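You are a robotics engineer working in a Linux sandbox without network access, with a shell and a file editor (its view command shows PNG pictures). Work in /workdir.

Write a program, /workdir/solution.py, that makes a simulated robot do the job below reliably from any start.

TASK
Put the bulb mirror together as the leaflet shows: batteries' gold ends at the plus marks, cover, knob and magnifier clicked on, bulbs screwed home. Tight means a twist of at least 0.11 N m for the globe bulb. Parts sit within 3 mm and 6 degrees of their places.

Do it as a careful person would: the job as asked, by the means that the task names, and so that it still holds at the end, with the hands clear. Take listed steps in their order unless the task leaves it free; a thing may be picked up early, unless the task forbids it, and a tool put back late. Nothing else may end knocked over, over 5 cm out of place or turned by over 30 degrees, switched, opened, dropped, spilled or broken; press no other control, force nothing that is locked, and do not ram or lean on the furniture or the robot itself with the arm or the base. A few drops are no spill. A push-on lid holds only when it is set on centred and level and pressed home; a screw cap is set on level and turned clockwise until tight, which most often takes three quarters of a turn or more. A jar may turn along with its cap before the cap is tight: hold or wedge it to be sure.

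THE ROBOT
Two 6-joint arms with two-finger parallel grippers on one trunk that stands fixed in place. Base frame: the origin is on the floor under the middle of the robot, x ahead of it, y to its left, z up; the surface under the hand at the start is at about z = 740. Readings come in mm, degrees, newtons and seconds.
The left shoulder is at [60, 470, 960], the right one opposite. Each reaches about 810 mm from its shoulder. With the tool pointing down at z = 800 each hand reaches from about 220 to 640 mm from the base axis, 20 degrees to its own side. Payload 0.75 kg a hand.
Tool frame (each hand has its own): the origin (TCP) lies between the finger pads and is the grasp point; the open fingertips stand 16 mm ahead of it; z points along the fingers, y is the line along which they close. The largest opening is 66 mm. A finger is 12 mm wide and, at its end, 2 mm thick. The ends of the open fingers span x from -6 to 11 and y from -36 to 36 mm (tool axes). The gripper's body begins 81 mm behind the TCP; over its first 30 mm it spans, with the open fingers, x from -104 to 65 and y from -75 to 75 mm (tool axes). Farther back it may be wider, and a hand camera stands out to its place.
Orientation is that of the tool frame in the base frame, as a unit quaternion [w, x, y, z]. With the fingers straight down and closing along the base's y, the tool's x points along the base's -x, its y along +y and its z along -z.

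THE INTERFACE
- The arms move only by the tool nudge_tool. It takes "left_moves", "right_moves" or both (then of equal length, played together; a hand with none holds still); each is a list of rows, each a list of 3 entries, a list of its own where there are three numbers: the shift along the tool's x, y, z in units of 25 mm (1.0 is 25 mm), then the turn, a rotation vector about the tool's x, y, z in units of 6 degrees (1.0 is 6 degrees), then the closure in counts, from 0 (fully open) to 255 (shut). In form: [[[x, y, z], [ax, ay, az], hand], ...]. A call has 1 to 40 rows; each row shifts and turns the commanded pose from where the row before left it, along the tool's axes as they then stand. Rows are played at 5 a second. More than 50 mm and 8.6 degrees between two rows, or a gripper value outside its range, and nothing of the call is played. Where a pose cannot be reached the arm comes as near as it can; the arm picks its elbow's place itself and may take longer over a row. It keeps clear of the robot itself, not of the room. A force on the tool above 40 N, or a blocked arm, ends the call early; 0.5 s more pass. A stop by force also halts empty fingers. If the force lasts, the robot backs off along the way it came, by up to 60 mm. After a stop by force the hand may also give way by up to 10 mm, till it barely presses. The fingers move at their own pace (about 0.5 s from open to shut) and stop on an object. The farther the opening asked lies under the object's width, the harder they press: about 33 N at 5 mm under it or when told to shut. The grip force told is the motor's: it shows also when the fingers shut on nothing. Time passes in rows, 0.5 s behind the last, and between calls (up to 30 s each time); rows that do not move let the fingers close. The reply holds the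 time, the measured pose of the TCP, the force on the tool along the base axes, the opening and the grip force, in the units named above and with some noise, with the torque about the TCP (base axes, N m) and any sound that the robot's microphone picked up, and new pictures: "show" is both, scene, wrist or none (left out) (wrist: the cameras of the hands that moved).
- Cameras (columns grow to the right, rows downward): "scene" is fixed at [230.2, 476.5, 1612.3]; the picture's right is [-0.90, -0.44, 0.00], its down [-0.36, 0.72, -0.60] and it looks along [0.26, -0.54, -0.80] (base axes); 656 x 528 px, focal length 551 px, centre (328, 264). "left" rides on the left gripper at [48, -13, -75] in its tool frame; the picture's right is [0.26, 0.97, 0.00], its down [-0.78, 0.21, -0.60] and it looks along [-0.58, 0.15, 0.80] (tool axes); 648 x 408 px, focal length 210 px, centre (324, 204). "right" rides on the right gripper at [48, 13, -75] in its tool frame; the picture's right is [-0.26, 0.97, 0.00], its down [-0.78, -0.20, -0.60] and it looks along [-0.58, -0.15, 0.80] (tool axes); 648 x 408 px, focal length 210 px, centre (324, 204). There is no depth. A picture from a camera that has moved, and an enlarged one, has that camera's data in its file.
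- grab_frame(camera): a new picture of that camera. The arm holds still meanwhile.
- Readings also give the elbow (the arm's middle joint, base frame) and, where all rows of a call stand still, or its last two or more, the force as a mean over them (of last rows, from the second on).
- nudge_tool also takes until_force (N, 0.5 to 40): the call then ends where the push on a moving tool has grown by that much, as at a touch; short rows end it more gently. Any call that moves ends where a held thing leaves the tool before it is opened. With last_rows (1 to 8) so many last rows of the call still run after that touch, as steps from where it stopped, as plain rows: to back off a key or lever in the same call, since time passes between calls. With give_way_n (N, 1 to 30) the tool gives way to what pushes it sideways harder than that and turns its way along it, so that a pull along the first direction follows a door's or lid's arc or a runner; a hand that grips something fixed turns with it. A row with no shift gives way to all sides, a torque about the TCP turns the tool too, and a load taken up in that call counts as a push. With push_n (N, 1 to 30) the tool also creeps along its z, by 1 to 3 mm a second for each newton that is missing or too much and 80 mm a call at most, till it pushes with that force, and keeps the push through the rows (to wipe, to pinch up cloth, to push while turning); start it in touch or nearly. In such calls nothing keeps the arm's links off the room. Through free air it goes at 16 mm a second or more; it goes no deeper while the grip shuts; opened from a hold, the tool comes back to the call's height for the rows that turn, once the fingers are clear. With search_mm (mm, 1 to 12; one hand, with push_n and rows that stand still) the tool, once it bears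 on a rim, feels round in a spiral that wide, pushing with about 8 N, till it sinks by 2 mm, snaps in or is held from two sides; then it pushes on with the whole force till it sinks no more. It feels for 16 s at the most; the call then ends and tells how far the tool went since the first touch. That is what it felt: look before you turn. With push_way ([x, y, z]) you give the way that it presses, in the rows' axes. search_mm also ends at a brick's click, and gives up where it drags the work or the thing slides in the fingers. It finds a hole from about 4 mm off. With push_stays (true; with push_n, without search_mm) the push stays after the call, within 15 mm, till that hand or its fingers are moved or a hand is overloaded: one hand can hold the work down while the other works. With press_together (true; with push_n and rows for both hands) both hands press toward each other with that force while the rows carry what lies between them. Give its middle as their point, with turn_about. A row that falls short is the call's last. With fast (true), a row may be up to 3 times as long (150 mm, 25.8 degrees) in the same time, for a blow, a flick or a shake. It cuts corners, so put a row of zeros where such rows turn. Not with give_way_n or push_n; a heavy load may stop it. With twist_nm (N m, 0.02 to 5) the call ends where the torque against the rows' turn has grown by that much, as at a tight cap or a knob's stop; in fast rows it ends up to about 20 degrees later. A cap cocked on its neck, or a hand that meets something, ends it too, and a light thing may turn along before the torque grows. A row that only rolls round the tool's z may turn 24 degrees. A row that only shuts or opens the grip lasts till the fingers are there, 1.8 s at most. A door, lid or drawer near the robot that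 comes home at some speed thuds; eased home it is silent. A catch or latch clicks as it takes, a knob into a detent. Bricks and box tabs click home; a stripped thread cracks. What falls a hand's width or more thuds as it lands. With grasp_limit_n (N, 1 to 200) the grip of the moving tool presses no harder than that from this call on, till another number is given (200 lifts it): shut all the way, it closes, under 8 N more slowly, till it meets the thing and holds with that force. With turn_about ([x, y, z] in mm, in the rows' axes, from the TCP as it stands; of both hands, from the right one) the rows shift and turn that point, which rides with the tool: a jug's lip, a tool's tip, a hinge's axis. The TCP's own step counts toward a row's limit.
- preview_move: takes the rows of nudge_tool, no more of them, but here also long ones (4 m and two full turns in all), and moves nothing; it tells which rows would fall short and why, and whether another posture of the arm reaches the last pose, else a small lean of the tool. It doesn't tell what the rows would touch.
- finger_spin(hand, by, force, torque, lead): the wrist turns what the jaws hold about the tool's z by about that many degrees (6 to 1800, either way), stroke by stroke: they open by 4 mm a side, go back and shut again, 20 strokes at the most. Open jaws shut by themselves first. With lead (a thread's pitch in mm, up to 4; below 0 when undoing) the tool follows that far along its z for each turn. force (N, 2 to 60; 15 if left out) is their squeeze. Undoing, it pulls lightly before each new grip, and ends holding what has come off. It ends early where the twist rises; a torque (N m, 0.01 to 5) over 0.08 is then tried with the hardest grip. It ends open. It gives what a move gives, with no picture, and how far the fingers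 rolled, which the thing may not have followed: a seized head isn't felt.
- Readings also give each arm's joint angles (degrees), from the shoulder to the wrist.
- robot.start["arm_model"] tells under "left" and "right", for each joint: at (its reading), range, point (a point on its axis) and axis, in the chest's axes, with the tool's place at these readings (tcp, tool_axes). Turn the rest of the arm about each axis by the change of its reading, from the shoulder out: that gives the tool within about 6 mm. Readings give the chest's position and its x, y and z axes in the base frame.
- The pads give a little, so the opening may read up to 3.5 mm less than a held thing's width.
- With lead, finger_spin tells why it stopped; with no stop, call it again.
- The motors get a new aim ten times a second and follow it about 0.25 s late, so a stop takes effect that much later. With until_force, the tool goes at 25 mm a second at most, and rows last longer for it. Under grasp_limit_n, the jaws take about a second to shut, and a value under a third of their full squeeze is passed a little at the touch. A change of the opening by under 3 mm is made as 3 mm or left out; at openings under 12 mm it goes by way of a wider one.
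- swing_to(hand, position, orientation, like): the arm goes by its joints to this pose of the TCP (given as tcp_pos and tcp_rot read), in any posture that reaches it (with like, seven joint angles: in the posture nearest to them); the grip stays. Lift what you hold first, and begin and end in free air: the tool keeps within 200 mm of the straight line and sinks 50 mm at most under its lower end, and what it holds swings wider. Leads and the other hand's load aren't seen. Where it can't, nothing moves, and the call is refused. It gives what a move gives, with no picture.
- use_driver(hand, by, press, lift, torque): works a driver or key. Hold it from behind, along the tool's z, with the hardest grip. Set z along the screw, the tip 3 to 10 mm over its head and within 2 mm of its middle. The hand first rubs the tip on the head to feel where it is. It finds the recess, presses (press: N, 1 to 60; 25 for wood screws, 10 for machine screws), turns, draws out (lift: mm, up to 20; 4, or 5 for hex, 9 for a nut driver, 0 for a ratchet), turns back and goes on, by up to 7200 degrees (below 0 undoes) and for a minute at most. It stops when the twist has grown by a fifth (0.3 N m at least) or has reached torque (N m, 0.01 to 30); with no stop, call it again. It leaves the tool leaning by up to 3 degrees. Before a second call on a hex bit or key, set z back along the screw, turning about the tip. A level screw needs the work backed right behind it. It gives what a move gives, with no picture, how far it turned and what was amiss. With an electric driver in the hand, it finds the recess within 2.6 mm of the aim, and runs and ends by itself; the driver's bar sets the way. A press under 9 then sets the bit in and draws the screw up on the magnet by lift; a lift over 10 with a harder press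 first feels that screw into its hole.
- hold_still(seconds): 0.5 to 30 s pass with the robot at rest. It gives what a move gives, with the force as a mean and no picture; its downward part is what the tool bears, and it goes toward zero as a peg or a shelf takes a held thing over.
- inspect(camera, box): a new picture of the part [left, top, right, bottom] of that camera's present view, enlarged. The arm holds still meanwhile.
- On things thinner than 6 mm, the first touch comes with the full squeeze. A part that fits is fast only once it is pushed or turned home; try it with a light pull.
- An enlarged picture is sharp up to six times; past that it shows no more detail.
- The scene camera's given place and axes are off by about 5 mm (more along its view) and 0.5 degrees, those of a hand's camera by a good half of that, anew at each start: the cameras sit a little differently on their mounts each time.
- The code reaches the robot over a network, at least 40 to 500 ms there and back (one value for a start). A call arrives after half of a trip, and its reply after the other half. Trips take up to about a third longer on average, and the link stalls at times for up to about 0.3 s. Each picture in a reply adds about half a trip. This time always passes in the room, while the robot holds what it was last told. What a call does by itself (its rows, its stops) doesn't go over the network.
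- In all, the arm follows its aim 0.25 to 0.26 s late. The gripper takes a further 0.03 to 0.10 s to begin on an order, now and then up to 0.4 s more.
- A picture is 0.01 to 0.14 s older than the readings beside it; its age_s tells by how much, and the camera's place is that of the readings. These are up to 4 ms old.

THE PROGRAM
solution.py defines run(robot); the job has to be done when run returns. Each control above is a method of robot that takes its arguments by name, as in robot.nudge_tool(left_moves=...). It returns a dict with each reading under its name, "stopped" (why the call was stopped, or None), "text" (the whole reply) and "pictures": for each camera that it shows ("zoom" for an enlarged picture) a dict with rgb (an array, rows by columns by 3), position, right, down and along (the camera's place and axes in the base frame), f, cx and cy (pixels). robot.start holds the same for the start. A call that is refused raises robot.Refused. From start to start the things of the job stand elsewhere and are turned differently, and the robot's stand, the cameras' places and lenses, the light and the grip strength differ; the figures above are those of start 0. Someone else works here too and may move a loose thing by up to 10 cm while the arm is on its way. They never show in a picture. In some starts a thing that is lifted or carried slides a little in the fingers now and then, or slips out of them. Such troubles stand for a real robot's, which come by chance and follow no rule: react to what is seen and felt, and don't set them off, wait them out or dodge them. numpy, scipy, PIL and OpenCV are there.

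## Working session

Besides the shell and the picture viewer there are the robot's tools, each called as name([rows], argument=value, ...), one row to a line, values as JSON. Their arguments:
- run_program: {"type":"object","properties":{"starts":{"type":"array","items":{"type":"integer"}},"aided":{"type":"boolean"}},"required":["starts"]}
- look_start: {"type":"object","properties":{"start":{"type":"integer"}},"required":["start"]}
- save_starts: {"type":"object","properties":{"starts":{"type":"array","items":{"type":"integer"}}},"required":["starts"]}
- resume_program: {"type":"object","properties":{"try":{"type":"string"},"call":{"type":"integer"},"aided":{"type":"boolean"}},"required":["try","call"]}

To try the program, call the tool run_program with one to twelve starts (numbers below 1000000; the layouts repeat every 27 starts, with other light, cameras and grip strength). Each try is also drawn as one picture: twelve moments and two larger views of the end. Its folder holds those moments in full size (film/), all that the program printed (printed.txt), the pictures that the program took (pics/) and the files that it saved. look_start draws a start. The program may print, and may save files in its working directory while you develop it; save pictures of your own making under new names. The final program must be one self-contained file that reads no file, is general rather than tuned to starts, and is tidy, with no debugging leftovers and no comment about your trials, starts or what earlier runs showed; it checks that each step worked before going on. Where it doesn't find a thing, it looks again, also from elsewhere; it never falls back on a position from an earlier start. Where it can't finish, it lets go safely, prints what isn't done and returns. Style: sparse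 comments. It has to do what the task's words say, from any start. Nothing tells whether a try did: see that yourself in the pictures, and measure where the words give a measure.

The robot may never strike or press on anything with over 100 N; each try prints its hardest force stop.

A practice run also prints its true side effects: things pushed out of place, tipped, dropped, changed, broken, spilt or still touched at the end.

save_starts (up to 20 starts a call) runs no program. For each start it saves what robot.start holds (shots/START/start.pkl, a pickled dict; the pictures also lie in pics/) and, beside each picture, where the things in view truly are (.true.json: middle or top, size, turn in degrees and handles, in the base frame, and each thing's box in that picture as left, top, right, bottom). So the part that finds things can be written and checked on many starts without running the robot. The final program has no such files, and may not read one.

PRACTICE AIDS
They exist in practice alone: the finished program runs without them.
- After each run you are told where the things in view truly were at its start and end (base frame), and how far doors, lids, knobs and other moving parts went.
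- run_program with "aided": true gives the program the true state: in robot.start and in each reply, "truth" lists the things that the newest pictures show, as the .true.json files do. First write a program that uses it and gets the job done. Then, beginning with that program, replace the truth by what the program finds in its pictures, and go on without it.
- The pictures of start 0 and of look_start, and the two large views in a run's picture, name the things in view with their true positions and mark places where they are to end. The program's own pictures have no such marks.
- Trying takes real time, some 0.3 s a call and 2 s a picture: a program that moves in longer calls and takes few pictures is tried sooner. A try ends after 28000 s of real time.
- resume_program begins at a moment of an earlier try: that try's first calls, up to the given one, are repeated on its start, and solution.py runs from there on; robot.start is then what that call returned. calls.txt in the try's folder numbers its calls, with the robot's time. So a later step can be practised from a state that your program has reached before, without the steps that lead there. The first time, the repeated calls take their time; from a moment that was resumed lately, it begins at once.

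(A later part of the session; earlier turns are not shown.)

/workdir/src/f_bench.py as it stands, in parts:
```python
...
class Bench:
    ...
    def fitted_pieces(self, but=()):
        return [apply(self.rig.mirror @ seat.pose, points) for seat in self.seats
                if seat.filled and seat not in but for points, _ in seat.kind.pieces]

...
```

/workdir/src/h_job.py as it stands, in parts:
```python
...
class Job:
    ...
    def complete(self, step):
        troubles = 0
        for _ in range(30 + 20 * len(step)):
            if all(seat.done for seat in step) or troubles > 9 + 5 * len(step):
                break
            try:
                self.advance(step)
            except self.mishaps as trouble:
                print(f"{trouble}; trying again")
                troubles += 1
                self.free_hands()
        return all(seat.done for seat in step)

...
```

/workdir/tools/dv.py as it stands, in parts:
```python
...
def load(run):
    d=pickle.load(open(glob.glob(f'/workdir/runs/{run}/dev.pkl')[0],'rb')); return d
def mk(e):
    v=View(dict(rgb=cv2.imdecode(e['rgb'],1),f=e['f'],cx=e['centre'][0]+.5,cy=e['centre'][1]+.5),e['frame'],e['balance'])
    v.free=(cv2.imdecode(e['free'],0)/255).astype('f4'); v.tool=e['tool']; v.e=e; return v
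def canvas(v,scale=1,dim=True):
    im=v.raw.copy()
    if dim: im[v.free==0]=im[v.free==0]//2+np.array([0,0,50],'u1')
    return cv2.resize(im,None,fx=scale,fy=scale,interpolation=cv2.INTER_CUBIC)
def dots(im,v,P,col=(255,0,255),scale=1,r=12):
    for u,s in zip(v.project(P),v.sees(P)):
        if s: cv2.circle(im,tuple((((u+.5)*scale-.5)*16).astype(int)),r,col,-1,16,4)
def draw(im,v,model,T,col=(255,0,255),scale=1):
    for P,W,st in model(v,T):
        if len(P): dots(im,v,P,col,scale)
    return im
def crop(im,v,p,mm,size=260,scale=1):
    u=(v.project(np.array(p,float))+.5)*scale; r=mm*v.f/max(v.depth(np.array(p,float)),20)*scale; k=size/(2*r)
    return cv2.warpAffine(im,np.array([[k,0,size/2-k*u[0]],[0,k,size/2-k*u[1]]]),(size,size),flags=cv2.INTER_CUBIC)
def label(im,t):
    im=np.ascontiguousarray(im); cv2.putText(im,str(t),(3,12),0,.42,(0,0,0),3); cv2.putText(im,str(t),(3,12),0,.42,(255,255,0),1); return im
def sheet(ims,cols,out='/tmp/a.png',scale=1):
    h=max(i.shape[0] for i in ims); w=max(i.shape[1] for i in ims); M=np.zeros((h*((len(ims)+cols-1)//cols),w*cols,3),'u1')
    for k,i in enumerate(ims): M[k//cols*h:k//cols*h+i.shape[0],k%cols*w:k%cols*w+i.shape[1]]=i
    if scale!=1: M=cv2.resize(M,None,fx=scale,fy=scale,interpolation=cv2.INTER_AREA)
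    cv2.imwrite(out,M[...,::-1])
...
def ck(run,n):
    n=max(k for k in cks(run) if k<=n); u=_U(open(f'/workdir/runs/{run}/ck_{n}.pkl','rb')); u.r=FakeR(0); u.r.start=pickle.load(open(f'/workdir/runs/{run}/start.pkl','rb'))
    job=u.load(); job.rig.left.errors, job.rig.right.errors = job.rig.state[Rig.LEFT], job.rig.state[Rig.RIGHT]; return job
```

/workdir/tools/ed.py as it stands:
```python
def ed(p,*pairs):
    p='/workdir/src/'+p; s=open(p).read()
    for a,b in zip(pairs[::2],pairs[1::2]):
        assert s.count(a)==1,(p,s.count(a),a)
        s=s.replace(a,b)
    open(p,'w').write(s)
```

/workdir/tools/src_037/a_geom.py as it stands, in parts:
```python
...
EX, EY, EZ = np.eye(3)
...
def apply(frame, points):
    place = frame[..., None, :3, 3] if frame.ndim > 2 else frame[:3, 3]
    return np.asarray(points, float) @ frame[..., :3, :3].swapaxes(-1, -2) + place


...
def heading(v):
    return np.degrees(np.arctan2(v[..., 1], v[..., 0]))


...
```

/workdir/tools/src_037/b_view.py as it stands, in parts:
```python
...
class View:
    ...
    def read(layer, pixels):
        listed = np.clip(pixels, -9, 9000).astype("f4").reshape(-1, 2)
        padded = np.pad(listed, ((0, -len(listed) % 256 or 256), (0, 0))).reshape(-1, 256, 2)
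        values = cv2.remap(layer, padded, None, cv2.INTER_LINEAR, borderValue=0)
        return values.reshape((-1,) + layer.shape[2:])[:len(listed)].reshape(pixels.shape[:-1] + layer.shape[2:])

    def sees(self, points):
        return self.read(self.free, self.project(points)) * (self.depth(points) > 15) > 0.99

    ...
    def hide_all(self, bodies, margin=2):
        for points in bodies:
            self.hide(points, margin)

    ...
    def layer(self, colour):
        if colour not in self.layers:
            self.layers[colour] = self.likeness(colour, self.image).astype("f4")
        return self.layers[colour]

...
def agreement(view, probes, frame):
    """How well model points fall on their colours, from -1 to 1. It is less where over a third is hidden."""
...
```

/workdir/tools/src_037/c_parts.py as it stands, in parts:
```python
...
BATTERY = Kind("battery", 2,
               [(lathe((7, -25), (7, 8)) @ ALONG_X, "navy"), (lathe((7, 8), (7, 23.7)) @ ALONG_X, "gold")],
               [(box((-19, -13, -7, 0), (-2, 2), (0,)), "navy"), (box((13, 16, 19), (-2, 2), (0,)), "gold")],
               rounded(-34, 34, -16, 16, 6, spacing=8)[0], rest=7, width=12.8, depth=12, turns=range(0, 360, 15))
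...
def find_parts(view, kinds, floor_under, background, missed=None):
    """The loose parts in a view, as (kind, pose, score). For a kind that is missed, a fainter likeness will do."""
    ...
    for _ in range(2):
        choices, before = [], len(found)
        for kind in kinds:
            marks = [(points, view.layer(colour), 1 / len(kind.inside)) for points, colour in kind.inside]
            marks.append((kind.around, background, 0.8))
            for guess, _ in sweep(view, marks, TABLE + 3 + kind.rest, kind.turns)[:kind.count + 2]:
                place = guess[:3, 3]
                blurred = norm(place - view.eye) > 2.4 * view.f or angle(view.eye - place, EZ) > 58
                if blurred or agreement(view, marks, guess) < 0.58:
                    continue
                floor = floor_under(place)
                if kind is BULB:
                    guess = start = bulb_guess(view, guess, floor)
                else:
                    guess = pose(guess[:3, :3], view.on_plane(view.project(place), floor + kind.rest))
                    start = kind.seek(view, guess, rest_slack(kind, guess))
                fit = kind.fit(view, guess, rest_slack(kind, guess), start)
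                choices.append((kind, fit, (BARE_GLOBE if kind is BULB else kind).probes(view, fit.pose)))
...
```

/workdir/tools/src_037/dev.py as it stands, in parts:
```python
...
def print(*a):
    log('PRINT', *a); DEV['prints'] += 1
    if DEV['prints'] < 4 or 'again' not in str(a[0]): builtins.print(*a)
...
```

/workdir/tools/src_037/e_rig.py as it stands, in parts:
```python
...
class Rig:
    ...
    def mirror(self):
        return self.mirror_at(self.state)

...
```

```bash
cd /workdir && cat > /tmp/t1.py <<'EOF'
exec(open('/workdir/tools/dv.py').read())
d=load('037_start51'); ims=[]
job=ck('037_start51',148); b=job.bench
for e in d['views']:
    if e['n'] in (148,151,152,164,173,174) and e['tag'] in('observe','part'):
        v=mk(e); im=canvas(v,1,False)
        if e['tag']=='observe':
            v.hide_all(b.fitted_pieces()); im=canvas(v,1)
            colours = "navy", "gold", "cream", "amber", "salmon"
            background = 1 - np.maximum.reduce([v.layer(c) for c in colours])
            r=find_parts(v,[BATTERY],b.floor_under,background)
            print(e['n'],[(f[:3,3].round().tolist(),round(heading(f[:3,0])),round(s,2)) for k,f,s in r])
            for k,f,s in r: dots(im,v,apply(f,np.outer(np.arange(-25,26,5),EX)),(255,0,255) if f[1,3]>-60 else (0,255,0),1,10)
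        else: draw(im,v,BATTERY.edges,e['fit'])
        ims.append(label(crop(im,v,(313,-55,778),55,300),f"{e['n']} {e['tag']}"))
print(heading(job.rig.mirror[:3,0]))
sheet(ims[:6],3)
EOF
python /tmp/t1.py; sed -n '/^def agreement/,/^def search/p;/^def sweep/,/^def /p' src/b_view.py; sed -n '/    def read/,/    def /p' src/b_view.py
```

```text
151 [([314.0, -49.0, 773.0], 87, np.float32(0.81)), ([313.0, -71.0, 773.0], -91, np.float32(0.69))]
164 [([314.0, -67.0, 773.0], -90, np.float32(0.76))]
173 [([313.0, -49.0, 773.0], 89, np.float32(0.86)), ([312.0, -69.0, 773.0], -91, np.float32(0.67))]
-90.99519171866291
def agreement(view, probes, frame):
    """How well model points fall on their colours, from -1 to 1. It is less where over a third is hidden."""
    score = shown = total = 0
    for points, layer, weight in probes:
        pixels = view.project(apply(frame, points))
        free = view.read(view.free, pixels)
        score += weight * ((2 * view.read(layer, pixels) - 1) * free).mean()
        shown, total = shown + weight * free.mean(), total + weight
    return score / max(shown, 0.65 * total)


def sweep(view, probes, z, turns):
def sweep(view, probes, z, turns):
    """Level poses all over the table at which model points fall well on their colours, best first."""
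    """Level poses all over the table at which model points fall well on their colours, best first."""
    places = GROUND + (z - TABLE) * EZ
    places = GROUND + (z - TABLE) * EZ
    pixels, ahead = view.project(places), view.depth(places) > 15
    pixels, ahead = view.project(places), view.depth(places) > 15
    maps = [view.read((2 * layer - 1) * view.free, pixels) * ahead for _, layer, _ in probes]
    maps = [view.read((2 * layer - 1) * view.free, pixels) * ahead for _, layer, _ in probes]
    half = int(max(norm(points[:, :2], axis=1).max() for points, _, _ in probes) / CELL) + 1
    half = int(max(norm(points[:, :2], axis=1).max() for points, _, _ in probes) / CELL) + 1
    scores = np.zeros((len(turns),) + places.shape[:2], "f4")
    scores = np.zeros((len(turns),) + places.shape[:2], "f4")
    for score, turn in zip(scores, turns):
    for score, turn in zip(scores, turns):
        for (points, _, weight), plan in zip(probes, maps):
        for (points, _, weight), plan in zip(probes, maps):
            kernel = np.zeros((2 * half + 1,) * 2, "f4")
            kernel = np.zeros((2 * half + 1,) * 2, "f4")
            cells = (points @ about(EZ, turn).T / CELL).round().astype(int) + half
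            cells = (points @ about(EZ, turn).T / CELL).round().astype(int) + half
            np.add.at(kernel, (cells[:, 0], cells[:, 1]), weight / len(points))
            np.add.at(kernel, (cells[:, 0], cells[:, 1]), weight / len(points))
            score += cv2.filter2D(plan.astype("f4"), -1, kernel, borderType=cv2.BORDER_CONSTANT)
            score += cv2.filter2D(plan.astype("f4"), -1, kernel, borderType=cv2.BORDER_CONSTANT)
    score = scores.max(0) / sum(weight for _, _, weight in probes) + CHANCE.uniform(0, 1e-4, places.shape[:2])
    score = scores.max(0) / sum(weight for _, _, weight in probes) + CHANCE.uniform(0, 1e-4, places.shape[:2])
    peaks = np.argwhere((score == cv2.dilate(score, np.ones((9, 9)))) & (score > 0.1))
    peaks = np.argwhere((score == cv2.dilate(score, np.ones((9, 9)))) & (score > 0.1))
    peaks = sorted(map(tuple, peaks), key=lambda peak: -score[peak])
    peaks = sorted(map(tuple, peaks), key=lambda peak: -score[peak])
    return [(flat(*places[i, j], turns[scores[:, i, j].argmax()]), score[i, j]) for i, j in peaks]
    return [(flat(*places[i, j], turns[scores[:, i, j].argmax()]), score[i, j]) for i, j in peaks]
    def read(layer, pixels):
        listed = np.clip(pixels, -9, 9000).astype("f4").reshape(-1, 2)
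        padded = np.pad(listed, ((0, -len(listed) % 256 or 256), (0, 0))).reshape(-1, 256, 2)
        values = cv2.remap(layer, padded, None, cv2.INTER_LINEAR, borderValue=0)
        return values.reshape((-1,) + layer.shape[2:])[:len(listed)].reshape(pixels.shape[:-1] + layer.shape[2:])

    def sees(self, points):
```

View /tmp/a.png

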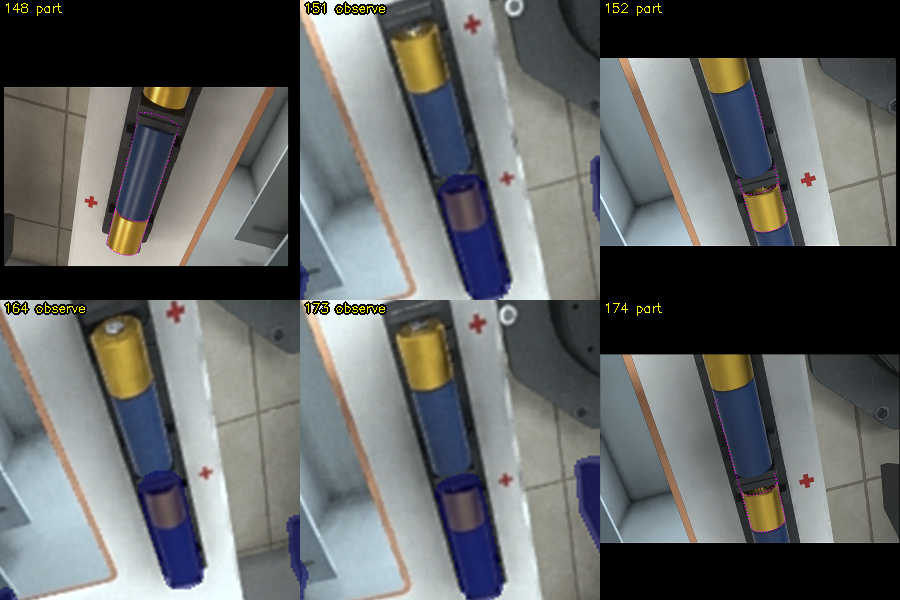

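```bash
cd /workdir && cat > /tmp/e5.py <<'EOF'
exec(open('/workdir/tools/ed.py').read())
ed('c_parts.py','''                if blurred or agreement(view, marks, guess) < 0.58:
''','''                hidden = any(view.sees(apply(guess, points)).mean() < 0.3 for points, _ in kind.inside)
                if blurred or hidden or agreement(view, marks, guess) < 0.58:
''')
ed('h_job.py','''        for _ in range(30 + 20 * len(step)):
            if all(seat.done for seat in step) or troubles > 9 + 5 * len(step):''','''        for _ in range(45 + 25 * len(step)):
            if all(seat.done for seat in step) or troubles > 16 + 6 * len(step):''')
EOF
python /tmp/e5.py; python /tmp/t1.py; sed -n '/    def sees/,/    def /p' src/b_view.py | head -8; awk -F'[][ ]' '$2>=195 && $2<=250' runs/037_start51/log.txt | grep -v " mirror [lr]\|FETCH" | sed 's/\(bu\|co\|kn\|ma\)([-0-9,]*)//g' | cut -c1-125 | tail -32
```

```text
151 [([313.0, -71.0, 773.0], -91, np.float32(0.72))]
164 [([314.0, -67.0, 773.0], -90, np.float32(0.76))]
173 [([312.0, -69.0, 773.0], -91, np.float32(0.8))]
-90.99519171866291
    def sees(self, points):
        return self.read(self.free, self.project(points)) * (self.depth(points) > 15) > 0.99

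    def hide(self, points, margin=2):
[195 385] fit battery share 0.61 hits 42 change [-0. 3.5 1.6 -2.6 -0.2 -0. ] true-est [-2. -21. -1.3] tilt 17/1
[195 385] pickup battery 1 cost 98.9 right [313. -51. 782.3] tilt 25 q [62. 68. 139. -6. 94. -25.]
[195 385] PRINT the battery lies otherwise than it seemed; trying again
[195 385] pickup battery 1 cost 0.7 right [313. -51. 782.3] tilt 25 q [62. 67. 137. -6. 93. 155.]
[195 385] PRINT the battery has to be found anew; trying again
[195 385] pickup battery 1 cost -1.7 right [313.7 -67.3 773.5] tilt 0 q [56. 49. 104. 5. 55. -34.]
[197 389] loose   ba(313,-69)        
[198 389] fit battery share 0.83 hits 106 change [0. -5.8 -3.8 3.7 -1. 13.4] true-est [-1.5 1.1 -5.5] tilt 17/6
[198 389] pickup battery 1 cost -5.4 right [312.5 -73.1 786.5] tilt 0 q [56. 47. 102. 5. 56. -32.]
[205 398] settle x4 z 798.5 elbow 102 tilt 0 off [-0.8 0.2 0.7] F [1.1 0.7 1. ] w 30.0
[208 401] fit battery held share 0.81 hits 65 change [-0. -8.1 0.2 -0.7 -0.4 -3.7] true-est [-1.9 0.6 -2.3] tilt 18/8
[208 401] INSERT right battery 1
[210 403] fit battery held share 0.94 hits 76 change [-0. -3.9 -1. -0.5 0. -2.3] true-est [-2.4 0.1 0.8] tilt 13/4
[215 409] settle x4 z 791.0 elbow 92 tilt 12 off [-0.2 0.2 -0.5] F [0.6 0.7 2.4] w 12.7
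[219 412] lower x4 z 776.0 elbow 92 tilt 12 off [0.7 0.7 3.8] F [-0.5 -1.9 7.5] w 12.7
[220 413] bear5 from 3.8 off [0.9 0.6 3.7] F [-1.1 0.5 10.8] w 12.7
[221 414] bear5s from 3.7 off [0.8 0.8 3.8] F [-2.1 -7.1 8.5] w 12.7
[222 415] text: nudge_tool heard: snap
[222 415] bear13s from 3.8 off [0.5 0.7 0.7] F [4.3 -0.7 9.2] w 12.7
[225 418] PRESS_HOME battery 1
[228 421] fit battery share 0.85 hits 107 change [0. -2.7 0.1 3.6 -0.8 5.8] true-est [-1.1 3.5 -5.8] tilt 13/3
[228 421] pickup cover cost 2.3 left [435.2 195.9 758.2] tilt 12 q [-31. 47. 93. -18. 41. 68.]
[231 433] loose          
[232 433] fit cover share 0.98 hits 135 change [-0. -0.3 -0. 0.4 -0.1 0.4] true-est [-0.5 -0.4 -0. ] tilt 0/0
[232 433] pickup cover cost 2.0 left [433.5 196.3 759. ] tilt 12 q [-31. 46. 93. -18. 40. 68.]
[239 441] settle x4 z 769.1 elbow 93 tilt 12 off [0.9 1. 0.1] F [0.3 -0.7 2. ] w 45.1
[242 445] fit cover held share 0.94 hits 87 change [0.2 0.2 0. 1.3 -0.3 -0.4] true-est [-0.2 -1.6 -0.3] tilt 0/0
[242 445] INSERT left cover
[244 448] fit cover held share 0.96 hits 90 change [0.2 -0.4 0. -2.7 0.1 -0.7] true-est [-1.6 0.9 1.1] tilt 0/0
[249 454] settle x4 z 800.0 elbow 123 tilt 12 off [0.8 -0. -0.3] F [0.5 -1.3 0.7] w 28.1
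```

```bash
cd /workdir && python tools/lint.py; grep -n '.\{121,\}' src/[a-h]_*.py; ./build.sh dev '' && mkdir -p tools/src_039 && cp src/[a-h]_*.py src/dev.py tools/src_039/
```

```text
unused ['run']
undefined {'namedtuple'}
```

run_program(starts=[94,121,54,56,57,59,61,62,63,64,66,68], aided=true)

```text
start 94: the program ran to its end; ended at 1395 s after 793 calls; force stops 0; side effects: none; picture: runs/039_start94/film.png
truly, at the start (base frame, mm): bulb mirror middle [618.0, -102.0, 762.0], turned -80.0 degrees; battery middle [556.0, 90.0, 747.0], turned 2.0 degrees; battery middle [531.0, 172.0, 752.0], turned -91.0 degrees; battery cover middle [482.0, 218.0, 756.0], turned -91.0 degrees; dimmer knob middle [505.0, -360.0, 753.0], turned -86.0 degrees; round magnifier middle [478.0, -456.0, 755.0], turned 177.0 degrees; globe bulb middle [540.0, 226.0, 760.0], turned -113.0 degrees; globe bulb middle [622.0, 217.0, 775.0], turned -91.0 degrees; globe bulb middle [621.0, 152.0, 775.0], turned -91.0 degrees; globe bulb middle [575.0, -333.0, 760.0], turned -82.0 degrees; globe bulb middle [614.0, -403.0, 775.0], turned -86.0 degrees; globe bulb middle [558.0, -568.0, 755.0], turned -82.0 degrees; battery tray middle [577.0, 217.0, 749.0], turned -91.0 degrees
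truly, at the end (base frame, mm): bulb mirror middle [441.0, -62.0, 762.0], turned -92.0 degrees; battery cover middle [350.0, -29.0, 777.0], turned 88.0 degrees; dimmer knob middle [346.0, -144.0, 774.0], turned -51.0 degrees; round magnifier middle [423.0, -106.0, 777.0], turned -144.0 degrees; globe bulb middle [397.0, -179.0, 797.0], turned 148.0 degrees; globe bulb middle [534.0, 53.0, 797.0], turned -107.0 degrees; globe bulb middle [469.0, 55.0, 797.0], turned -113.0 degrees; globe bulb middle [462.0, -181.0, 797.0], turned 164.0 degrees; globe bulb middle [404.0, 57.0, 797.0], turned -84.0 degrees; globe bulb middle [527.0, -183.0, 797.0], turned 158.0 degrees; bulb tray middle [569.0, -406.0, 749.0], turned -86.0 degrees
The bulb mirror is put together.

start 121: the program ran to its end; ended at 1322 s after 832 calls; force stops 0; side effects: none; picture: runs/039_start121/film.png
truly, at the start (base frame, mm): bulb mirror middle [618.0, -102.0, 762.0], turned -80.0 degrees; battery middle [556.0, 90.0, 747.0], turned 2.0 degrees; battery middle [531.0, 172.0, 752.0], turned -91.0 degrees; battery cover middle [482.0, 218.0, 756.0], turned -91.0 degrees; dimmer knob middle [505.0, -360.0, 753.0], turned -86.0 degrees; round magnifier middle [478.0, -456.0, 755.0], turned 177.0 degrees; globe bulb middle [540.0, 226.0, 760.0], turned -113.0 degrees; globe bulb middle [622.0, 217.0, 775.0], turned -91.0 degrees; globe bulb middle [621.0, 152.0, 775.0], turned -91.0 degrees; globe bulb middle [575.0, -333.0, 760.0], turned -82.0 degrees; globe bulb middle [614.0, -403.0, 775.0], turned -86.0 degrees; globe bulb middle [558.0, -568.0, 755.0], turned -82.0 degrees
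truly, at the end (base frame, mm): bulb mirror middle [441.0, -58.0, 762.0], turned -95.0 degrees; battery cover middle [352.0, -20.0, 777.0], turned 85.0 degrees; dimmer knob middle [342.0, -135.0, 774.0], turned -53.0 degrees; round magnifier middle [421.0, -100.0, 777.0], turned -138.0 degrees; globe bulb middle [391.0, -172.0, 797.0], turned 146.0 degrees; globe bulb middle [540.0, 52.0, 797.0], turned -38.0 degrees; globe bulb middle [475.0, 58.0, 797.0], turned -106.0 degrees; globe bulb middle [521.0, -183.0, 797.0], turned -138.0 degrees; globe bulb middle [411.0, 63.0, 797.0], turned -19.0 degrees; globe bulb middle [456.0, -178.0, 797.0], turned 172.0 degrees
right bulb 2 did not enter; trying again
The bulb mirror is put together.

start 54: the program ran to its end; ended at 1144 s after 762 calls; force stops 0; side effects: none; picture: runs/039_start54/film.png
truly, at the start (base frame, mm): bulb mirror middle [525.0, -100.0, 762.0], turned -90.0 degrees; battery middle [347.0, 133.0, 747.0], turned -170.0 degrees; battery middle [491.0, 73.0, 747.0], turned 1.0 degrees; battery cover middle [438.0, 219.0, 756.0], turned 106.0 degrees; dimmer knob middle [386.0, -294.0, 748.0], turned -58.0 degrees; round magnifier middle [506.0, -521.0, 755.0], turned 7.0 degrees; globe bulb middle [526.0, 309.0, 762.0], turned 63.0 degrees; globe bulb middle [595.0, 297.0, 760.0], turned 105.0 degrees; globe bulb middle [587.0, 152.0, 775.0], turned -85.0 degrees; globe bulb middle [542.0, -378.0, 760.0], turned -85.0 degrees; globe bulb middle [521.0, -449.0, 760.0], turned -173.0 degrees; globe bulb middle [580.0, -515.0, 775.0], turned -86.0 degrees; battery tray middle [537.0, 213.0, 749.0], turned -85.0 degrees; bulb tray middle [530.0, -454.0, 749.0],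 turned -86.0 degrees
truly, at the end (base frame, mm): bulb mirror middle [397.0, -57.0, 762.0], turned -96.0 degrees; battery cover middle [308.0, -18.0, 777.0], turned -96.0 degrees; dimmer knob middle [296.0, -132.0, 774.0], turned -34.0 degrees; round magnifier middle [376.0, -99.0, 777.0], turned 0.0 degrees; globe bulb middle [434.0, 58.0, 797.0], turned 88.0 degrees; globe bulb middle [345.0, -170.0, 797.0], turned 119.0 degrees; globe bulb middle [498.0, 51.0, 797.0], turned -101.0 degrees; globe bulb middle [409.0, -177.0, 797.0], turned -147.0 degrees; globe bulb middle [474.0, -184.0, 797.0], turned -80.0 degrees; globe bulb middle [369.0, 64.0, 797.0], turned 9.0 degrees; bulb tray middle [530.0, -454.0, 749.0], turned -86.0 degrees; battery tray middle [536.0, 213.0, 749.0], turned -85.0 degrees; blue pyjama top middle [693.0, 529.0, 776.0], its own corners (two of the hem, then the upper outer ends) [[614.0, 525.0, 745.0], [686.0, 533.0, 745.0], [742.0, 431.0, 745.0], [638.0, 606.0, 745.0]], the middle of its top edge [777.0, 506.0, 749.0], 20% lying open; wash tub middle [690.0, 520.0, 785.0], turned -90.0 degrees
The bulb mirror is put together.

start 56: the program ran to its end; ended at 1131 s after 753 calls; force stops 0; side effects: none; picture: runs/039_start56/film.png
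truly, at the start (base frame, mm): bulb mirror middle [525.0, -100.0, 762.0], turned -90.0 degrees; battery middle [454.0, 293.0, 752.0], turned -149.0 degrees; battery middle [354.0, 176.0, 747.0], turned -40.0 degrees; battery cover middle [434.0, 189.0, 756.0], turned -86.0 degrees; dimmer knob middle [417.0, -286.0, 748.0], turned 78.0 degrees; round magnifier middle [422.0, -472.0, 755.0], turned 9.0 degrees; globe bulb middle [651.0, 305.0, 761.0], turned 41.0 degrees; globe bulb middle [556.0, 265.0, 760.0], turned -75.0 degrees; globe bulb middle [540.0, 90.0, 755.0], turned -74.0 degrees; globe bulb middle [473.0, -357.0, 760.0], turned -98.0 degrees; globe bulb middle [586.0, -420.0, 760.0], turned -82.0 degrees; globe bulb middle [555.0, -488.0, 775.0], turned -90.0 degrees; battery tray middle [531.0, 223.0, 749.0], turned -90.0 degrees
truly, at the end (base frame, mm): bulb mirror middle [395.0, -75.0, 762.0], turned -103.0 degrees; battery cover middle [312.0, -26.0, 777.0], turned -103.0 degrees; dimmer knob middle [287.0, -138.0, 774.0], turned 61.0 degrees; round magnifier middle [370.0, -115.0, 777.0], turned 56.0 degrees; globe bulb middle [445.0, 34.0, 797.0], turned 119.0 degrees; globe bulb middle [382.0, 49.0, 797.0], turned 69.0 degrees; globe bulb middle [509.0, 20.0, 797.0], turned 63.0 degrees; globe bulb middle [394.0, -196.0, 797.0], turned -66.0 degrees; globe bulb middle [330.0, -182.0, 797.0], turned -18.0 degrees; globe bulb middle [457.0, -210.0, 797.0], turned -64.0 degrees; bulb tray middle [510.0, -423.0, 749.0], turned -90.0 degrees; battery tray middle [531.0, 222.0, 749.0], turned -90.0 degrees; blue pyjama top middle [693.0, 529.0, 776.0], its own corners (two of the hem, then the upper outer ends) [[614.0, 525.0, 745.0], [686.0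, 533.0, 745.0], [742.0, 431.0, 745.0], [638.0, 606.0, 745.0]], the middle of its top edge [777.0, 506.0, 749.0], 20% lying open; wash tub middle [690.0, 520.0, 785.0], turned -90.0 degrees
The bulb mirror is put together.

start 57: the program ran to its end; ended at 1248 s after 756 calls; force stops 0; side effects: none; picture: runs/039_start57/film.png
truly, at the start (base frame, mm): bulb mirror middle [510.0, -118.0, 762.0], turned -174.0 degrees; battery middle [452.0, 70.0, 747.0], turned 125.0 degrees; battery middle [486.0, 266.0, 752.0], turned 115.0 degrees; battery cover middle [417.0, 236.0, 756.0], turned -95.0 degrees; dimmer knob middle [375.0, -297.0, 748.0], turned 50.0 degrees; round magnifier middle [422.0, -438.0, 755.0], turned 170.0 degrees; globe bulb middle [556.0, 314.0, 761.0], turned -56.0 degrees; globe bulb middle [529.0, 228.0, 760.0], turned -135.0 degrees; globe bulb middle [484.0, 150.0, 762.0], turned -102.0 degrees; globe bulb middle [532.0, -304.0, 761.0], turned -13.0 degrees; globe bulb middle [537.0, -376.0, 760.0], turned 102.0 degrees; globe bulb middle [521.0, -558.0, 755.0], turned -31.0 degrees; battery tray middle [512.0, 227.0, 749.0], turned -95.0 degrees; bulb tray middle [514.0, -396.0, 749.0], turned -93.0 degrees
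truly, at the end (base frame, mm): bulb mirror middle [393.0, -100.0, 761.0], turned -179.0 degrees; battery cover middle [421.0, -7.0, 776.0], turned -179.0 degrees; dimmer knob middle [306.0, -10.0, 772.0], turned 111.0 degrees; round magnifier middle [349.0, -85.0, 775.0], turned -133.0 degrees; globe bulb middle [277.0, -193.0, 795.0], turned 35.0 degrees; globe bulb middle [274.0, -63.0, 795.0], turned 106.0 degrees; globe bulb middle [510.0, -57.0, 797.0], turned 167.0 degrees; globe bulb middle [276.0, -128.0, 795.0], turned -92.0 degrees; globe bulb middle [512.0, -122.0, 797.0], turned -78.0 degrees; globe bulb middle [513.0, -187.0, 797.0], turned 178.0 degrees; battery tray middle [513.0, 228.0, 749.0], turned -95.0 degrees; bulb tray middle [514.0, -396.0, 749.0], turned -93.0 degrees; blue pyjama top middle [693.0, 529.0, 776.0], its own corners (two of the hem, then the upper outer ends) [[614.0, 525.0, 745.0], [686.0, 533.0, 745.0], [742.0, 431.0, 745.0], [638.0, 606.0, 745.0]], the middle of its top edge [777.0, 506.0, 749.0], 20% lying open; wash tub middle [690.0, 520.0, 785.0], turned -90.0 degrees
The bulb mirror is put together.

start 59: the program ran to its end; ended at 1321 s after 822 calls; force stops 0; side effects: none; picture: runs/039_start59/film.png
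truly, at the start (base frame, mm): bulb mirror middle [519.0, -107.0, 762.0], turned -91.0 degrees; battery middle [498.0, 271.0, 752.0], turned 85.0 degrees; battery middle [418.0, 84.0, 747.0], turned -47.0 degrees; battery cover middle [420.0, 215.0, 756.0], turned -90.0 degrees; dimmer knob middle [412.0, -351.0, 753.0], turned -34.0 degrees; round magnifier middle [411.0, -483.0, 755.0], turned 90.0 degrees; globe bulb middle [489.0, 367.0, 755.0], turned 56.0 degrees; globe bulb middle [589.0, 262.0, 760.0], turned 76.0 degrees; globe bulb middle [544.0, 120.0, 761.0], turned -64.0 degrees; globe bulb middle [568.0, -322.0, 761.0], turned 87.0 degrees; globe bulb middle [568.0, -442.0, 760.0], turned -94.0 degrees; globe bulb middle [485.0, -567.0, 755.0], turned -116.0 degrees; battery tray middle [515.0, 215.0, 749.0], turned -90.0 degrees; bulb tray middle [507.0, -401.0, 749.0], turned -85.0 degrees
truly, at the end (base frame, mm): bulb mirror middle [385.0, -116.0, 762.0], turned -105.0 degrees; battery cover middle [303.0, -64.0, 777.0], turned 76.0 degrees; dimmer knob middle [274.0, -175.0, 774.0], turned 21.0 degrees; round magnifier middle [358.0, -155.0, 777.0], turned -159.0 degrees; globe bulb middle [502.0, -25.0, 797.0], turned 153.0 degrees; globe bulb middle [376.0, 8.0, 797.0], turned 90.0 degrees; globe bulb middle [316.0, -220.0, 797.0], turned 72.0 degrees; globe bulb middle [379.0, -237.0, 797.0], turned 158.0 degrees; globe bulb middle [442.0, -253.0, 797.0], turned 20.0 degrees; globe bulb middle [439.0, -8.0, 797.0], turned -140.0 degrees; bulb tray middle [508.0, -361.0, 764.0], turned -78.0 degrees; battery tray middle [514.0, 215.0, 749.0], turned -90.0 degrees; blue pyjama top middle [693.0, 529.0, 776.0], its own corners (two of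 the hem, then the upper outer ends) [[614.0, 525.0, 745.0], [686.0, 533.0, 745.0], [742.0, 431.0, 745.0], [638.0, 606.0, 745.0]], the middle of its top edge [777.0, 506.0, 749.0], 20% lying open; wash tub middle [690.0, 520.0, 785.0], turned -90.0 degrees
the bulb has been moved; trying again
right bulb 1 did not enter; trying again
the right hand missed its grip; trying again
The bulb mirror is put together.

start 61: the program ran to its end; ended at 1362 s after 828 calls; force stops 0; side effects: none; picture: runs/039_start61/film.png
truly, at the start (base frame, mm): bulb mirror middle [525.0, -100.0, 762.0], turned -112.0 degrees; battery middle [461.0, 357.0, 747.0], turned 150.0 degrees; battery middle [343.0, 162.0, 747.0], turned -145.0 degrees; battery cover middle [420.0, 215.0, 756.0], turned -90.0 degrees; dimmer knob middle [468.0, -328.0, 753.0], turned 30.0 degrees; round magnifier middle [416.0, -470.0, 755.0], turned -30.0 degrees; globe bulb middle [602.0, 282.0, 760.0], turned -180.0 degrees; globe bulb middle [533.0, 209.0, 765.0], turned -172.0 degrees; globe bulb middle [579.0, 133.0, 760.0], turned -107.0 degrees; globe bulb middle [576.0, -370.0, 760.0], turned -80.0 degrees; globe bulb middle [558.0, -411.0, 775.0], turned -88.0 degrees; globe bulb middle [627.0, -456.0, 761.0], turned 65.0 degrees; battery tray middle [515.0, 215.0, 749.0], turned -90.0 degrees; bulb tray middle [513.0, -412.0, 749.0], turned -88.0 degrees
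truly, at the end (base frame, mm): bulb mirror middle [388.0, -73.0, 762.0], turned -106.0 degrees; battery cover middle [308.0, -18.0, 777.0], turned 74.0 degrees; dimmer knob middle [275.0, -129.0, 774.0], turned 4.0 degrees; round magnifier middle [360.0, -111.0, 777.0], turned 24.0 degrees; globe bulb middle [382.0, 51.0, 797.0], turned 87.0 degrees; globe bulb middle [507.0, 15.0, 797.0], turned 113.0 degrees; globe bulb middle [316.0, -175.0, 797.0], turned 49.0 degrees; globe bulb middle [379.0, -193.0, 797.0], turned -53.0 degrees; globe bulb middle [445.0, 33.0, 797.0], turned -75.0 degrees; globe bulb middle [441.0, -212.0, 797.0], turned -150.0 degrees; bulb tray middle [513.0, -412.0, 749.0], turned -88.0 degrees; battery tray middle [514.0, 215.0, 749.0], turned -90.0 degrees; blue pyjama top middle [693.0, 529.0, 776.0], its own corners (two of the hem, then the upper outer ends) [[614.0, 525.0, 745.0], [686.0, 533.0, 745.0], [742.0, 431.0, 745.0], [638.0, 606.0, 745.0]], the middle of its top edge [777.0, 506.0, 749.0], 20% lying open; wash tub middle [690.0, 520.0, 785.0], turned -90.0 degrees
the left hand missed its grip; trying again
The bulb mirror is put together.

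start 62: the program ran to its end; ended at 1289 s after 804 calls; force stops 0; side effects: none; picture: runs/039_start62/film.png
truly, at the start (base frame, mm): bulb mirror middle [524.0, -127.0, 762.0], turned -5.0 degrees; battery middle [488.0, 352.0, 747.0], turned 86.0 degrees; battery middle [419.0, 285.0, 752.0], turned -77.0 degrees; battery cover middle [353.0, 137.0, 751.0], turned -104.0 degrees; dimmer knob middle [445.0, -362.0, 753.0], turned 141.0 degrees; round magnifier middle [355.0, -438.0, 750.0], turned 170.0 degrees; globe bulb middle [560.0, 280.0, 775.0], turned -90.0 degrees; globe bulb middle [522.0, 200.0, 760.0], turned 22.0 degrees; globe bulb middle [549.0, 99.0, 758.0], turned -157.0 degrees; globe bulb middle [595.0, -314.0, 760.0], turned 130.0 degrees; globe bulb middle [583.0, -394.0, 775.0], turned -84.0 degrees; globe bulb middle [482.0, -464.0, 760.0], turned 116.0 degrees; battery tray middle [515.0, 215.0, 749.0], turned -90.0 degrees; bulb tray middle [538.0, -399.0, 749.0], turned -84.0 degrees
truly, at the end (base frame, mm): bulb mirror middle [426.0, -163.0, 762.0], turned 14.0 degrees; battery cover middle [419.0, -260.0, 777.0], turned 14.0 degrees; dimmer knob middle [530.0, -232.0, 774.0], turned 154.0 degrees; round magnifier middle [472.0, -168.0, 777.0], turned -165.0 degrees; globe bulb middle [290.0, -104.0, 797.0], turned -176.0 degrees; globe bulb middle [519.0, -47.0, 797.0], turned -149.0 degrees; globe bulb middle [550.0, -174.0, 797.0], turned -152.0 degrees; globe bulb middle [534.0, -110.0, 797.0], turned 178.0 degrees; globe bulb middle [321.0, -230.0, 797.0], turned -14.0 degrees; globe bulb middle [305.0, -167.0, 797.0], turned -150.0 degrees; bulb tray middle [535.0, -399.0, 749.0], turned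 -84.0 degrees; battery tray middle [514.0, 216.0, 749.0], turned -90.0 degrees
the battery has been moved; trying again
The bulb mirror is put together.

start 63: the program ran to its end; ended at 1360 s after 844 calls; force stops 0; side effects: none; picture: runs/039_start63/film.png
truly, at the start (base frame, mm): bulb mirror middle [557.0, -49.0, 762.0], turned -88.0 degrees; battery middle [513.0, 255.0, 752.0], turned -51.0 degrees; battery middle [353.0, 180.0, 747.0], turned -127.0 degrees; battery cover middle [445.0, 265.0, 756.0], turned -98.0 degrees; dimmer knob middle [501.0, -242.0, 748.0], turned 133.0 degrees; round magnifier middle [506.0, -497.0, 755.0], turned -45.0 degrees; globe bulb middle [599.0, 336.0, 766.0], turned 74.0 degrees; globe bulb middle [584.0, 245.0, 775.0], turned -98.0 degrees; globe bulb middle [533.0, 201.0, 760.0], turned 86.0 degrees; globe bulb middle [574.0, -309.0, 760.0], turned 105.0 degrees; globe bulb middle [605.0, -394.0, 764.0], turned 23.0 degrees; globe bulb middle [752.0, -459.0, 755.0], turned 131.0 degrees; battery tray middle [539.0, 252.0, 749.0], turned -98.0 degrees
truly, at the end (base frame, mm): bulb mirror middle [452.0, -27.0, 762.0], turned -93.0 degrees; battery cover middle [362.0, 8.0, 777.0], turned -93.0 degrees; dimmer knob middle [355.0, -107.0, 774.0], turned 164.0 degrees; round magnifier middle [433.0, -70.0, 777.0], turned -39.0 degrees; globe bulb middle [419.0, 93.0, 797.0], turned 118.0 degrees; globe bulb middle [548.0, 86.0, 797.0], turned -101.0 degrees; globe bulb middle [484.0, 89.0, 797.0], turned 174.0 degrees; globe bulb middle [535.0, -150.0, 797.0], turned -168.0 degrees; globe bulb middle [470.0, -146.0, 797.0], turned -54.0 degrees; globe bulb middle [405.0, -142.0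, 797.0], turned 121.0 degrees; bulb tray middle [531.0, -409.0, 749.0], turned -76.0 degrees; battery tray middle [539.0, 252.0, 749.0], turned -98.0 degrees; wash tub middle [690.0, 570.0, 785.0], turned -90.0 degrees; blue pyjama top middle [693.0, 579.0, 776.0], its own corners (two of the hem, then the upper outer ends) [[614.0, 575.0, 745.0], [686.0, 583.0, 745.0], [742.0, 481.0, 745.0], [638.0, 656.0, 745.0]], the middle of its top edge [777.0, 556.0, 749.0], 20% lying open
cover did not click; trying again
the right hand missed its grip; trying again
the bulb has been moved; trying again
The bulb mirror is put together.

start 64: the program ran to its end; ended at 1430 s after 836 calls; force stops 0; side effects: none; picture: runs/039_start64/film.png
truly, at the start (base frame, mm): bulb mirror middle [575.0, -100.0, 762.0], turned -90.0 degrees; battery middle [466.0, 91.0, 747.0], turned -32.0 degrees; battery middle [394.0, 234.0, 747.0], turned -139.0 degrees; battery cover middle [470.0, 215.0, 756.0], turned -90.0 degrees; dimmer knob middle [503.0, -288.0, 748.0], turned 38.0 degrees; round magnifier middle [483.0, -483.0, 755.0], turned -89.0 degrees; globe bulb middle [617.0, 306.0, 761.0], turned -164.0 degrees; globe bulb middle [610.0, 215.0, 775.0], turned -90.0 degrees; globe bulb middle [635.0, 131.0, 761.0], turned -61.0 degrees; globe bulb middle [578.0, -347.0, 762.0], turned -21.0 degrees; globe bulb middle [587.0, -441.0, 775.0], turned -89.0 degrees; globe bulb middle [609.0, -482.0, 760.0], turned 79.0 degrees
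truly, at the end (base frame, mm): bulb mirror middle [460.0, -163.0, 762.0], turned -88.0 degrees; battery cover middle [367.0, -135.0, 777.0], turned -88.0 degrees; dimmer knob middle [371.0, -250.0, 774.0], turned 72.0 degrees; round magnifier middle [446.0, -207.0, 777.0], turned -47.0 degrees; globe bulb middle [489.0, -280.0, 797.0], turned -133.0 degrees; globe bulb middle [546.0, -42.0, 797.0], turned -123.0 degrees; globe bulb middle [424.0, -282.0, 797.0], turned -174.0 degrees; globe bulb middle [554.0, -278.0, 797.0], turned -83.0 degrees; globe bulb middle [482.0, -44.0, 797.0], turned -6.0 degrees; globe bulb middle [417.0, -46.0, 797.0], turned -59.0 degrees; bulb tray middle [542.0, -442.0, 749.0], turned -89.0 degrees
the battery has been moved; trying again
the bulb has been moved; trying again
the bulb has been moved; trying again
The bulb mirror is put together.

start 66: the program ran to its end; ended at 1531 s after 896 calls; force stops 0; side effects: none; picture: runs/039_start66/film.png
truly, at the start (base frame, mm): bulb mirror middle [549.0, -113.0, 762.0], turned 18.0 degrees; battery middle [392.0, 208.0, 747.0], turned -150.0 degrees; battery middle [393.0, 97.0, 747.0], turned 109.0 degrees; battery cover middle [475.0, 230.0, 756.0], turned -92.0 degrees; dimmer knob middle [566.0, -372.0, 753.0], turned -19.0 degrees; round magnifier middle [475.0, -471.0, 755.0], turned -46.0 degrees; globe bulb middle [673.0, 284.0, 761.0], turned -60.0 degrees; globe bulb middle [583.0, 280.0, 760.0], turned -73.0 degrees; globe bulb middle [583.0, 92.0, 756.0], turned -88.0 degrees; globe bulb middle [617.0, -378.0, 775.0], turned -100.0 degrees; globe bulb middle [599.0, -469.0, 760.0], turned -49.0 degrees; globe bulb middle [618.0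, -599.0, 755.0], turned 165.0 degrees; battery tray middle [570.0, 228.0, 749.0], turned -92.0 degrees; bulb tray middle [561.0, -434.0, 749.0], turned -100.0 degrees
truly, at the end (base frame, mm): bulb mirror middle [470.0, -175.0, 762.0], turned -3.0 degrees; battery cover middle [435.0, -266.0, 777.0], turned 177.0 degrees; dimmer knob middle [550.0, -271.0, 774.0], turned -3.0 degrees; round magnifier middle [513.0, -193.0, 777.0], turned -49.0 degrees; globe bulb middle [589.0, -156.0, 797.0], turned 58.0 degrees; globe bulb middle [592.0, -91.0, 797.0], turned 172.0 degrees; globe bulb middle [586.0, -221.0, 797.0], turned -171.0 degrees; globe bulb middle [356.0, -80.0, 797.0], turned -64.0 degrees; globe bulb middle [353.0, -145.0, 797.0], turned 153.0 degrees; globe bulb middle [350.0, -210.0, 797.0], turned -17.0 degrees; bulb tray middle [561.0, -435.0, 749.0], turned -100.0 degrees
battery 1 does not sit right; trying again
the bulb is not where it was; trying again
The bulb mirror is put together.

start 68: the program ran to its end; ended at 1275 s after 806 calls; force stops 0; side effects: none; picture: runs/039_start68/film.png
truly, at the start (base frame, mm): bulb mirror middle [510.0, -110.0, 762.0], turned -92.0 degrees; battery middle [512.0, 236.0, 752.0], turned -96.0 degrees; battery middle [449.0, 87.0, 747.0], turned 132.0 degrees; battery cover middle [421.0, 229.0, 756.0], turned -88.0 degrees; dimmer knob middle [509.0, -369.0, 753.0], turned 167.0 degrees; round magnifier middle [422.0, -540.0, 750.0], turned -70.0 degrees; globe bulb middle [582.0, 291.0, 760.0], turned -105.0 degrees; globe bulb middle [561.0, 234.0, 775.0], turned -88.0 degrees; globe bulb middle [587.0, 149.0, 764.0], turned 52.0 degrees; globe bulb middle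 [533.0, -315.0, 763.0], turned 64.0 degrees; globe bulb middle [560.0, -415.0, 775.0], turned -90.0 degrees; globe bulb middle [597.0, -566.0, 755.0], turned -110.0 degrees; battery tray middle [516.0, 232.0, 749.0], turned -88.0 degrees
truly, at the end (base frame, mm): bulb mirror middle [396.0, -87.0, 762.0], turned -100.0 degrees; battery cover middle [310.0, -42.0, 777.0], turned -100.0 degrees; dimmer knob middle [290.0, -155.0, 774.0], turned 127.0 degrees; round magnifier middle [372.0, -128.0, 777.0], turned 61.0 degrees; globe bulb middle [400.0, -208.0, 797.0], turned 108.0 degrees; globe bulb middle [505.0, 14.0, 797.0], turned -77.0 degrees; globe bulb middle [336.0, -196.0, 797.0], turned -33.0 degrees; globe bulb middle [377.0, 36.0, 797.0], turned -167.0 degrees; globe bulb middle [441.0, 25.0, 797.0], turned -96.0 degrees; globe bulb middle [464.0, -219.0, 797.0], turned -32.0 degrees; bulb tray middle [514.0, -416.0, 749.0], turned -90.0 degrees; battery tray middle [515.0, 232.0, 749.0], turned -88.0 degrees; blue pyjama top middle [693.0, 529.0, 776.0], its own corners (two of the hem, then the upper outer ends) [[614.0, 525.0, 745.0], [686.0, 533.0, 745.0], [742.0, 431.0, 745.0], [638.0, 606.0, 745.0]], the middle of its top edge [777.0, 506.0, 749.0], 20% lying open; wash tub middle [690.0, 520.0, 785.0], turned -90.0 degrees
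the bulb has been moved; trying again
the bulb has been moved; trying again
The bulb mirror is put together.
```

```bash
cd /workdir; cat > /tmp/t1.py <<'EOF'
import pickle
d=pickle.load(open('/workdir/runs/039_start59/dev.pkl','rb')); last=None
for e in d['views']:
    t=[t for t in e['truth'] if t['name']=='bulb tray']
    if t:
        c=[round(x) for x in t[0]['centre']]+[round(t[0]['yaw']),t[0].get('tilt')]
        if c!=last: print(e['n'],e['act'],c); last=c
EOF
python /tmp/t1.py; grep -n "PRINT" runs/039_start59/log.txt
```

```text
8 find_mirror [507, -401, 749, -85, 0]
225 fetch [507, -401, 767, -85, 8]
226 insert [509, -358, 764, -80, 8]
291 screw_home [509, -359, 764, -80, 8]
304 screw_home [508, -360, 764, -79, 8]
321 screw_home [509, -360, 764, -79, 8]
561 screw_home [508, -360, 764, -79, 8]
574 screw_home [508, -361, 764, -79, 8]
618 fetch [508, -360, 764, -79, 8]
671 screw_home [508, -360, 764, -78, 8]
771 screw_home [508, -361, 764, -78, 8]
552:[399 648] PRINT the bulb has been moved; trying again
720:[520 844] PRINT right bulb 1 did not enter; trying again
815:[594 952] PRINT the right hand missed its grip; trying again
832:[605 965] PRINT the right hand missed its grip; trying again
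1119:[822 1321] PRINT The bulb mirror is put together.
```

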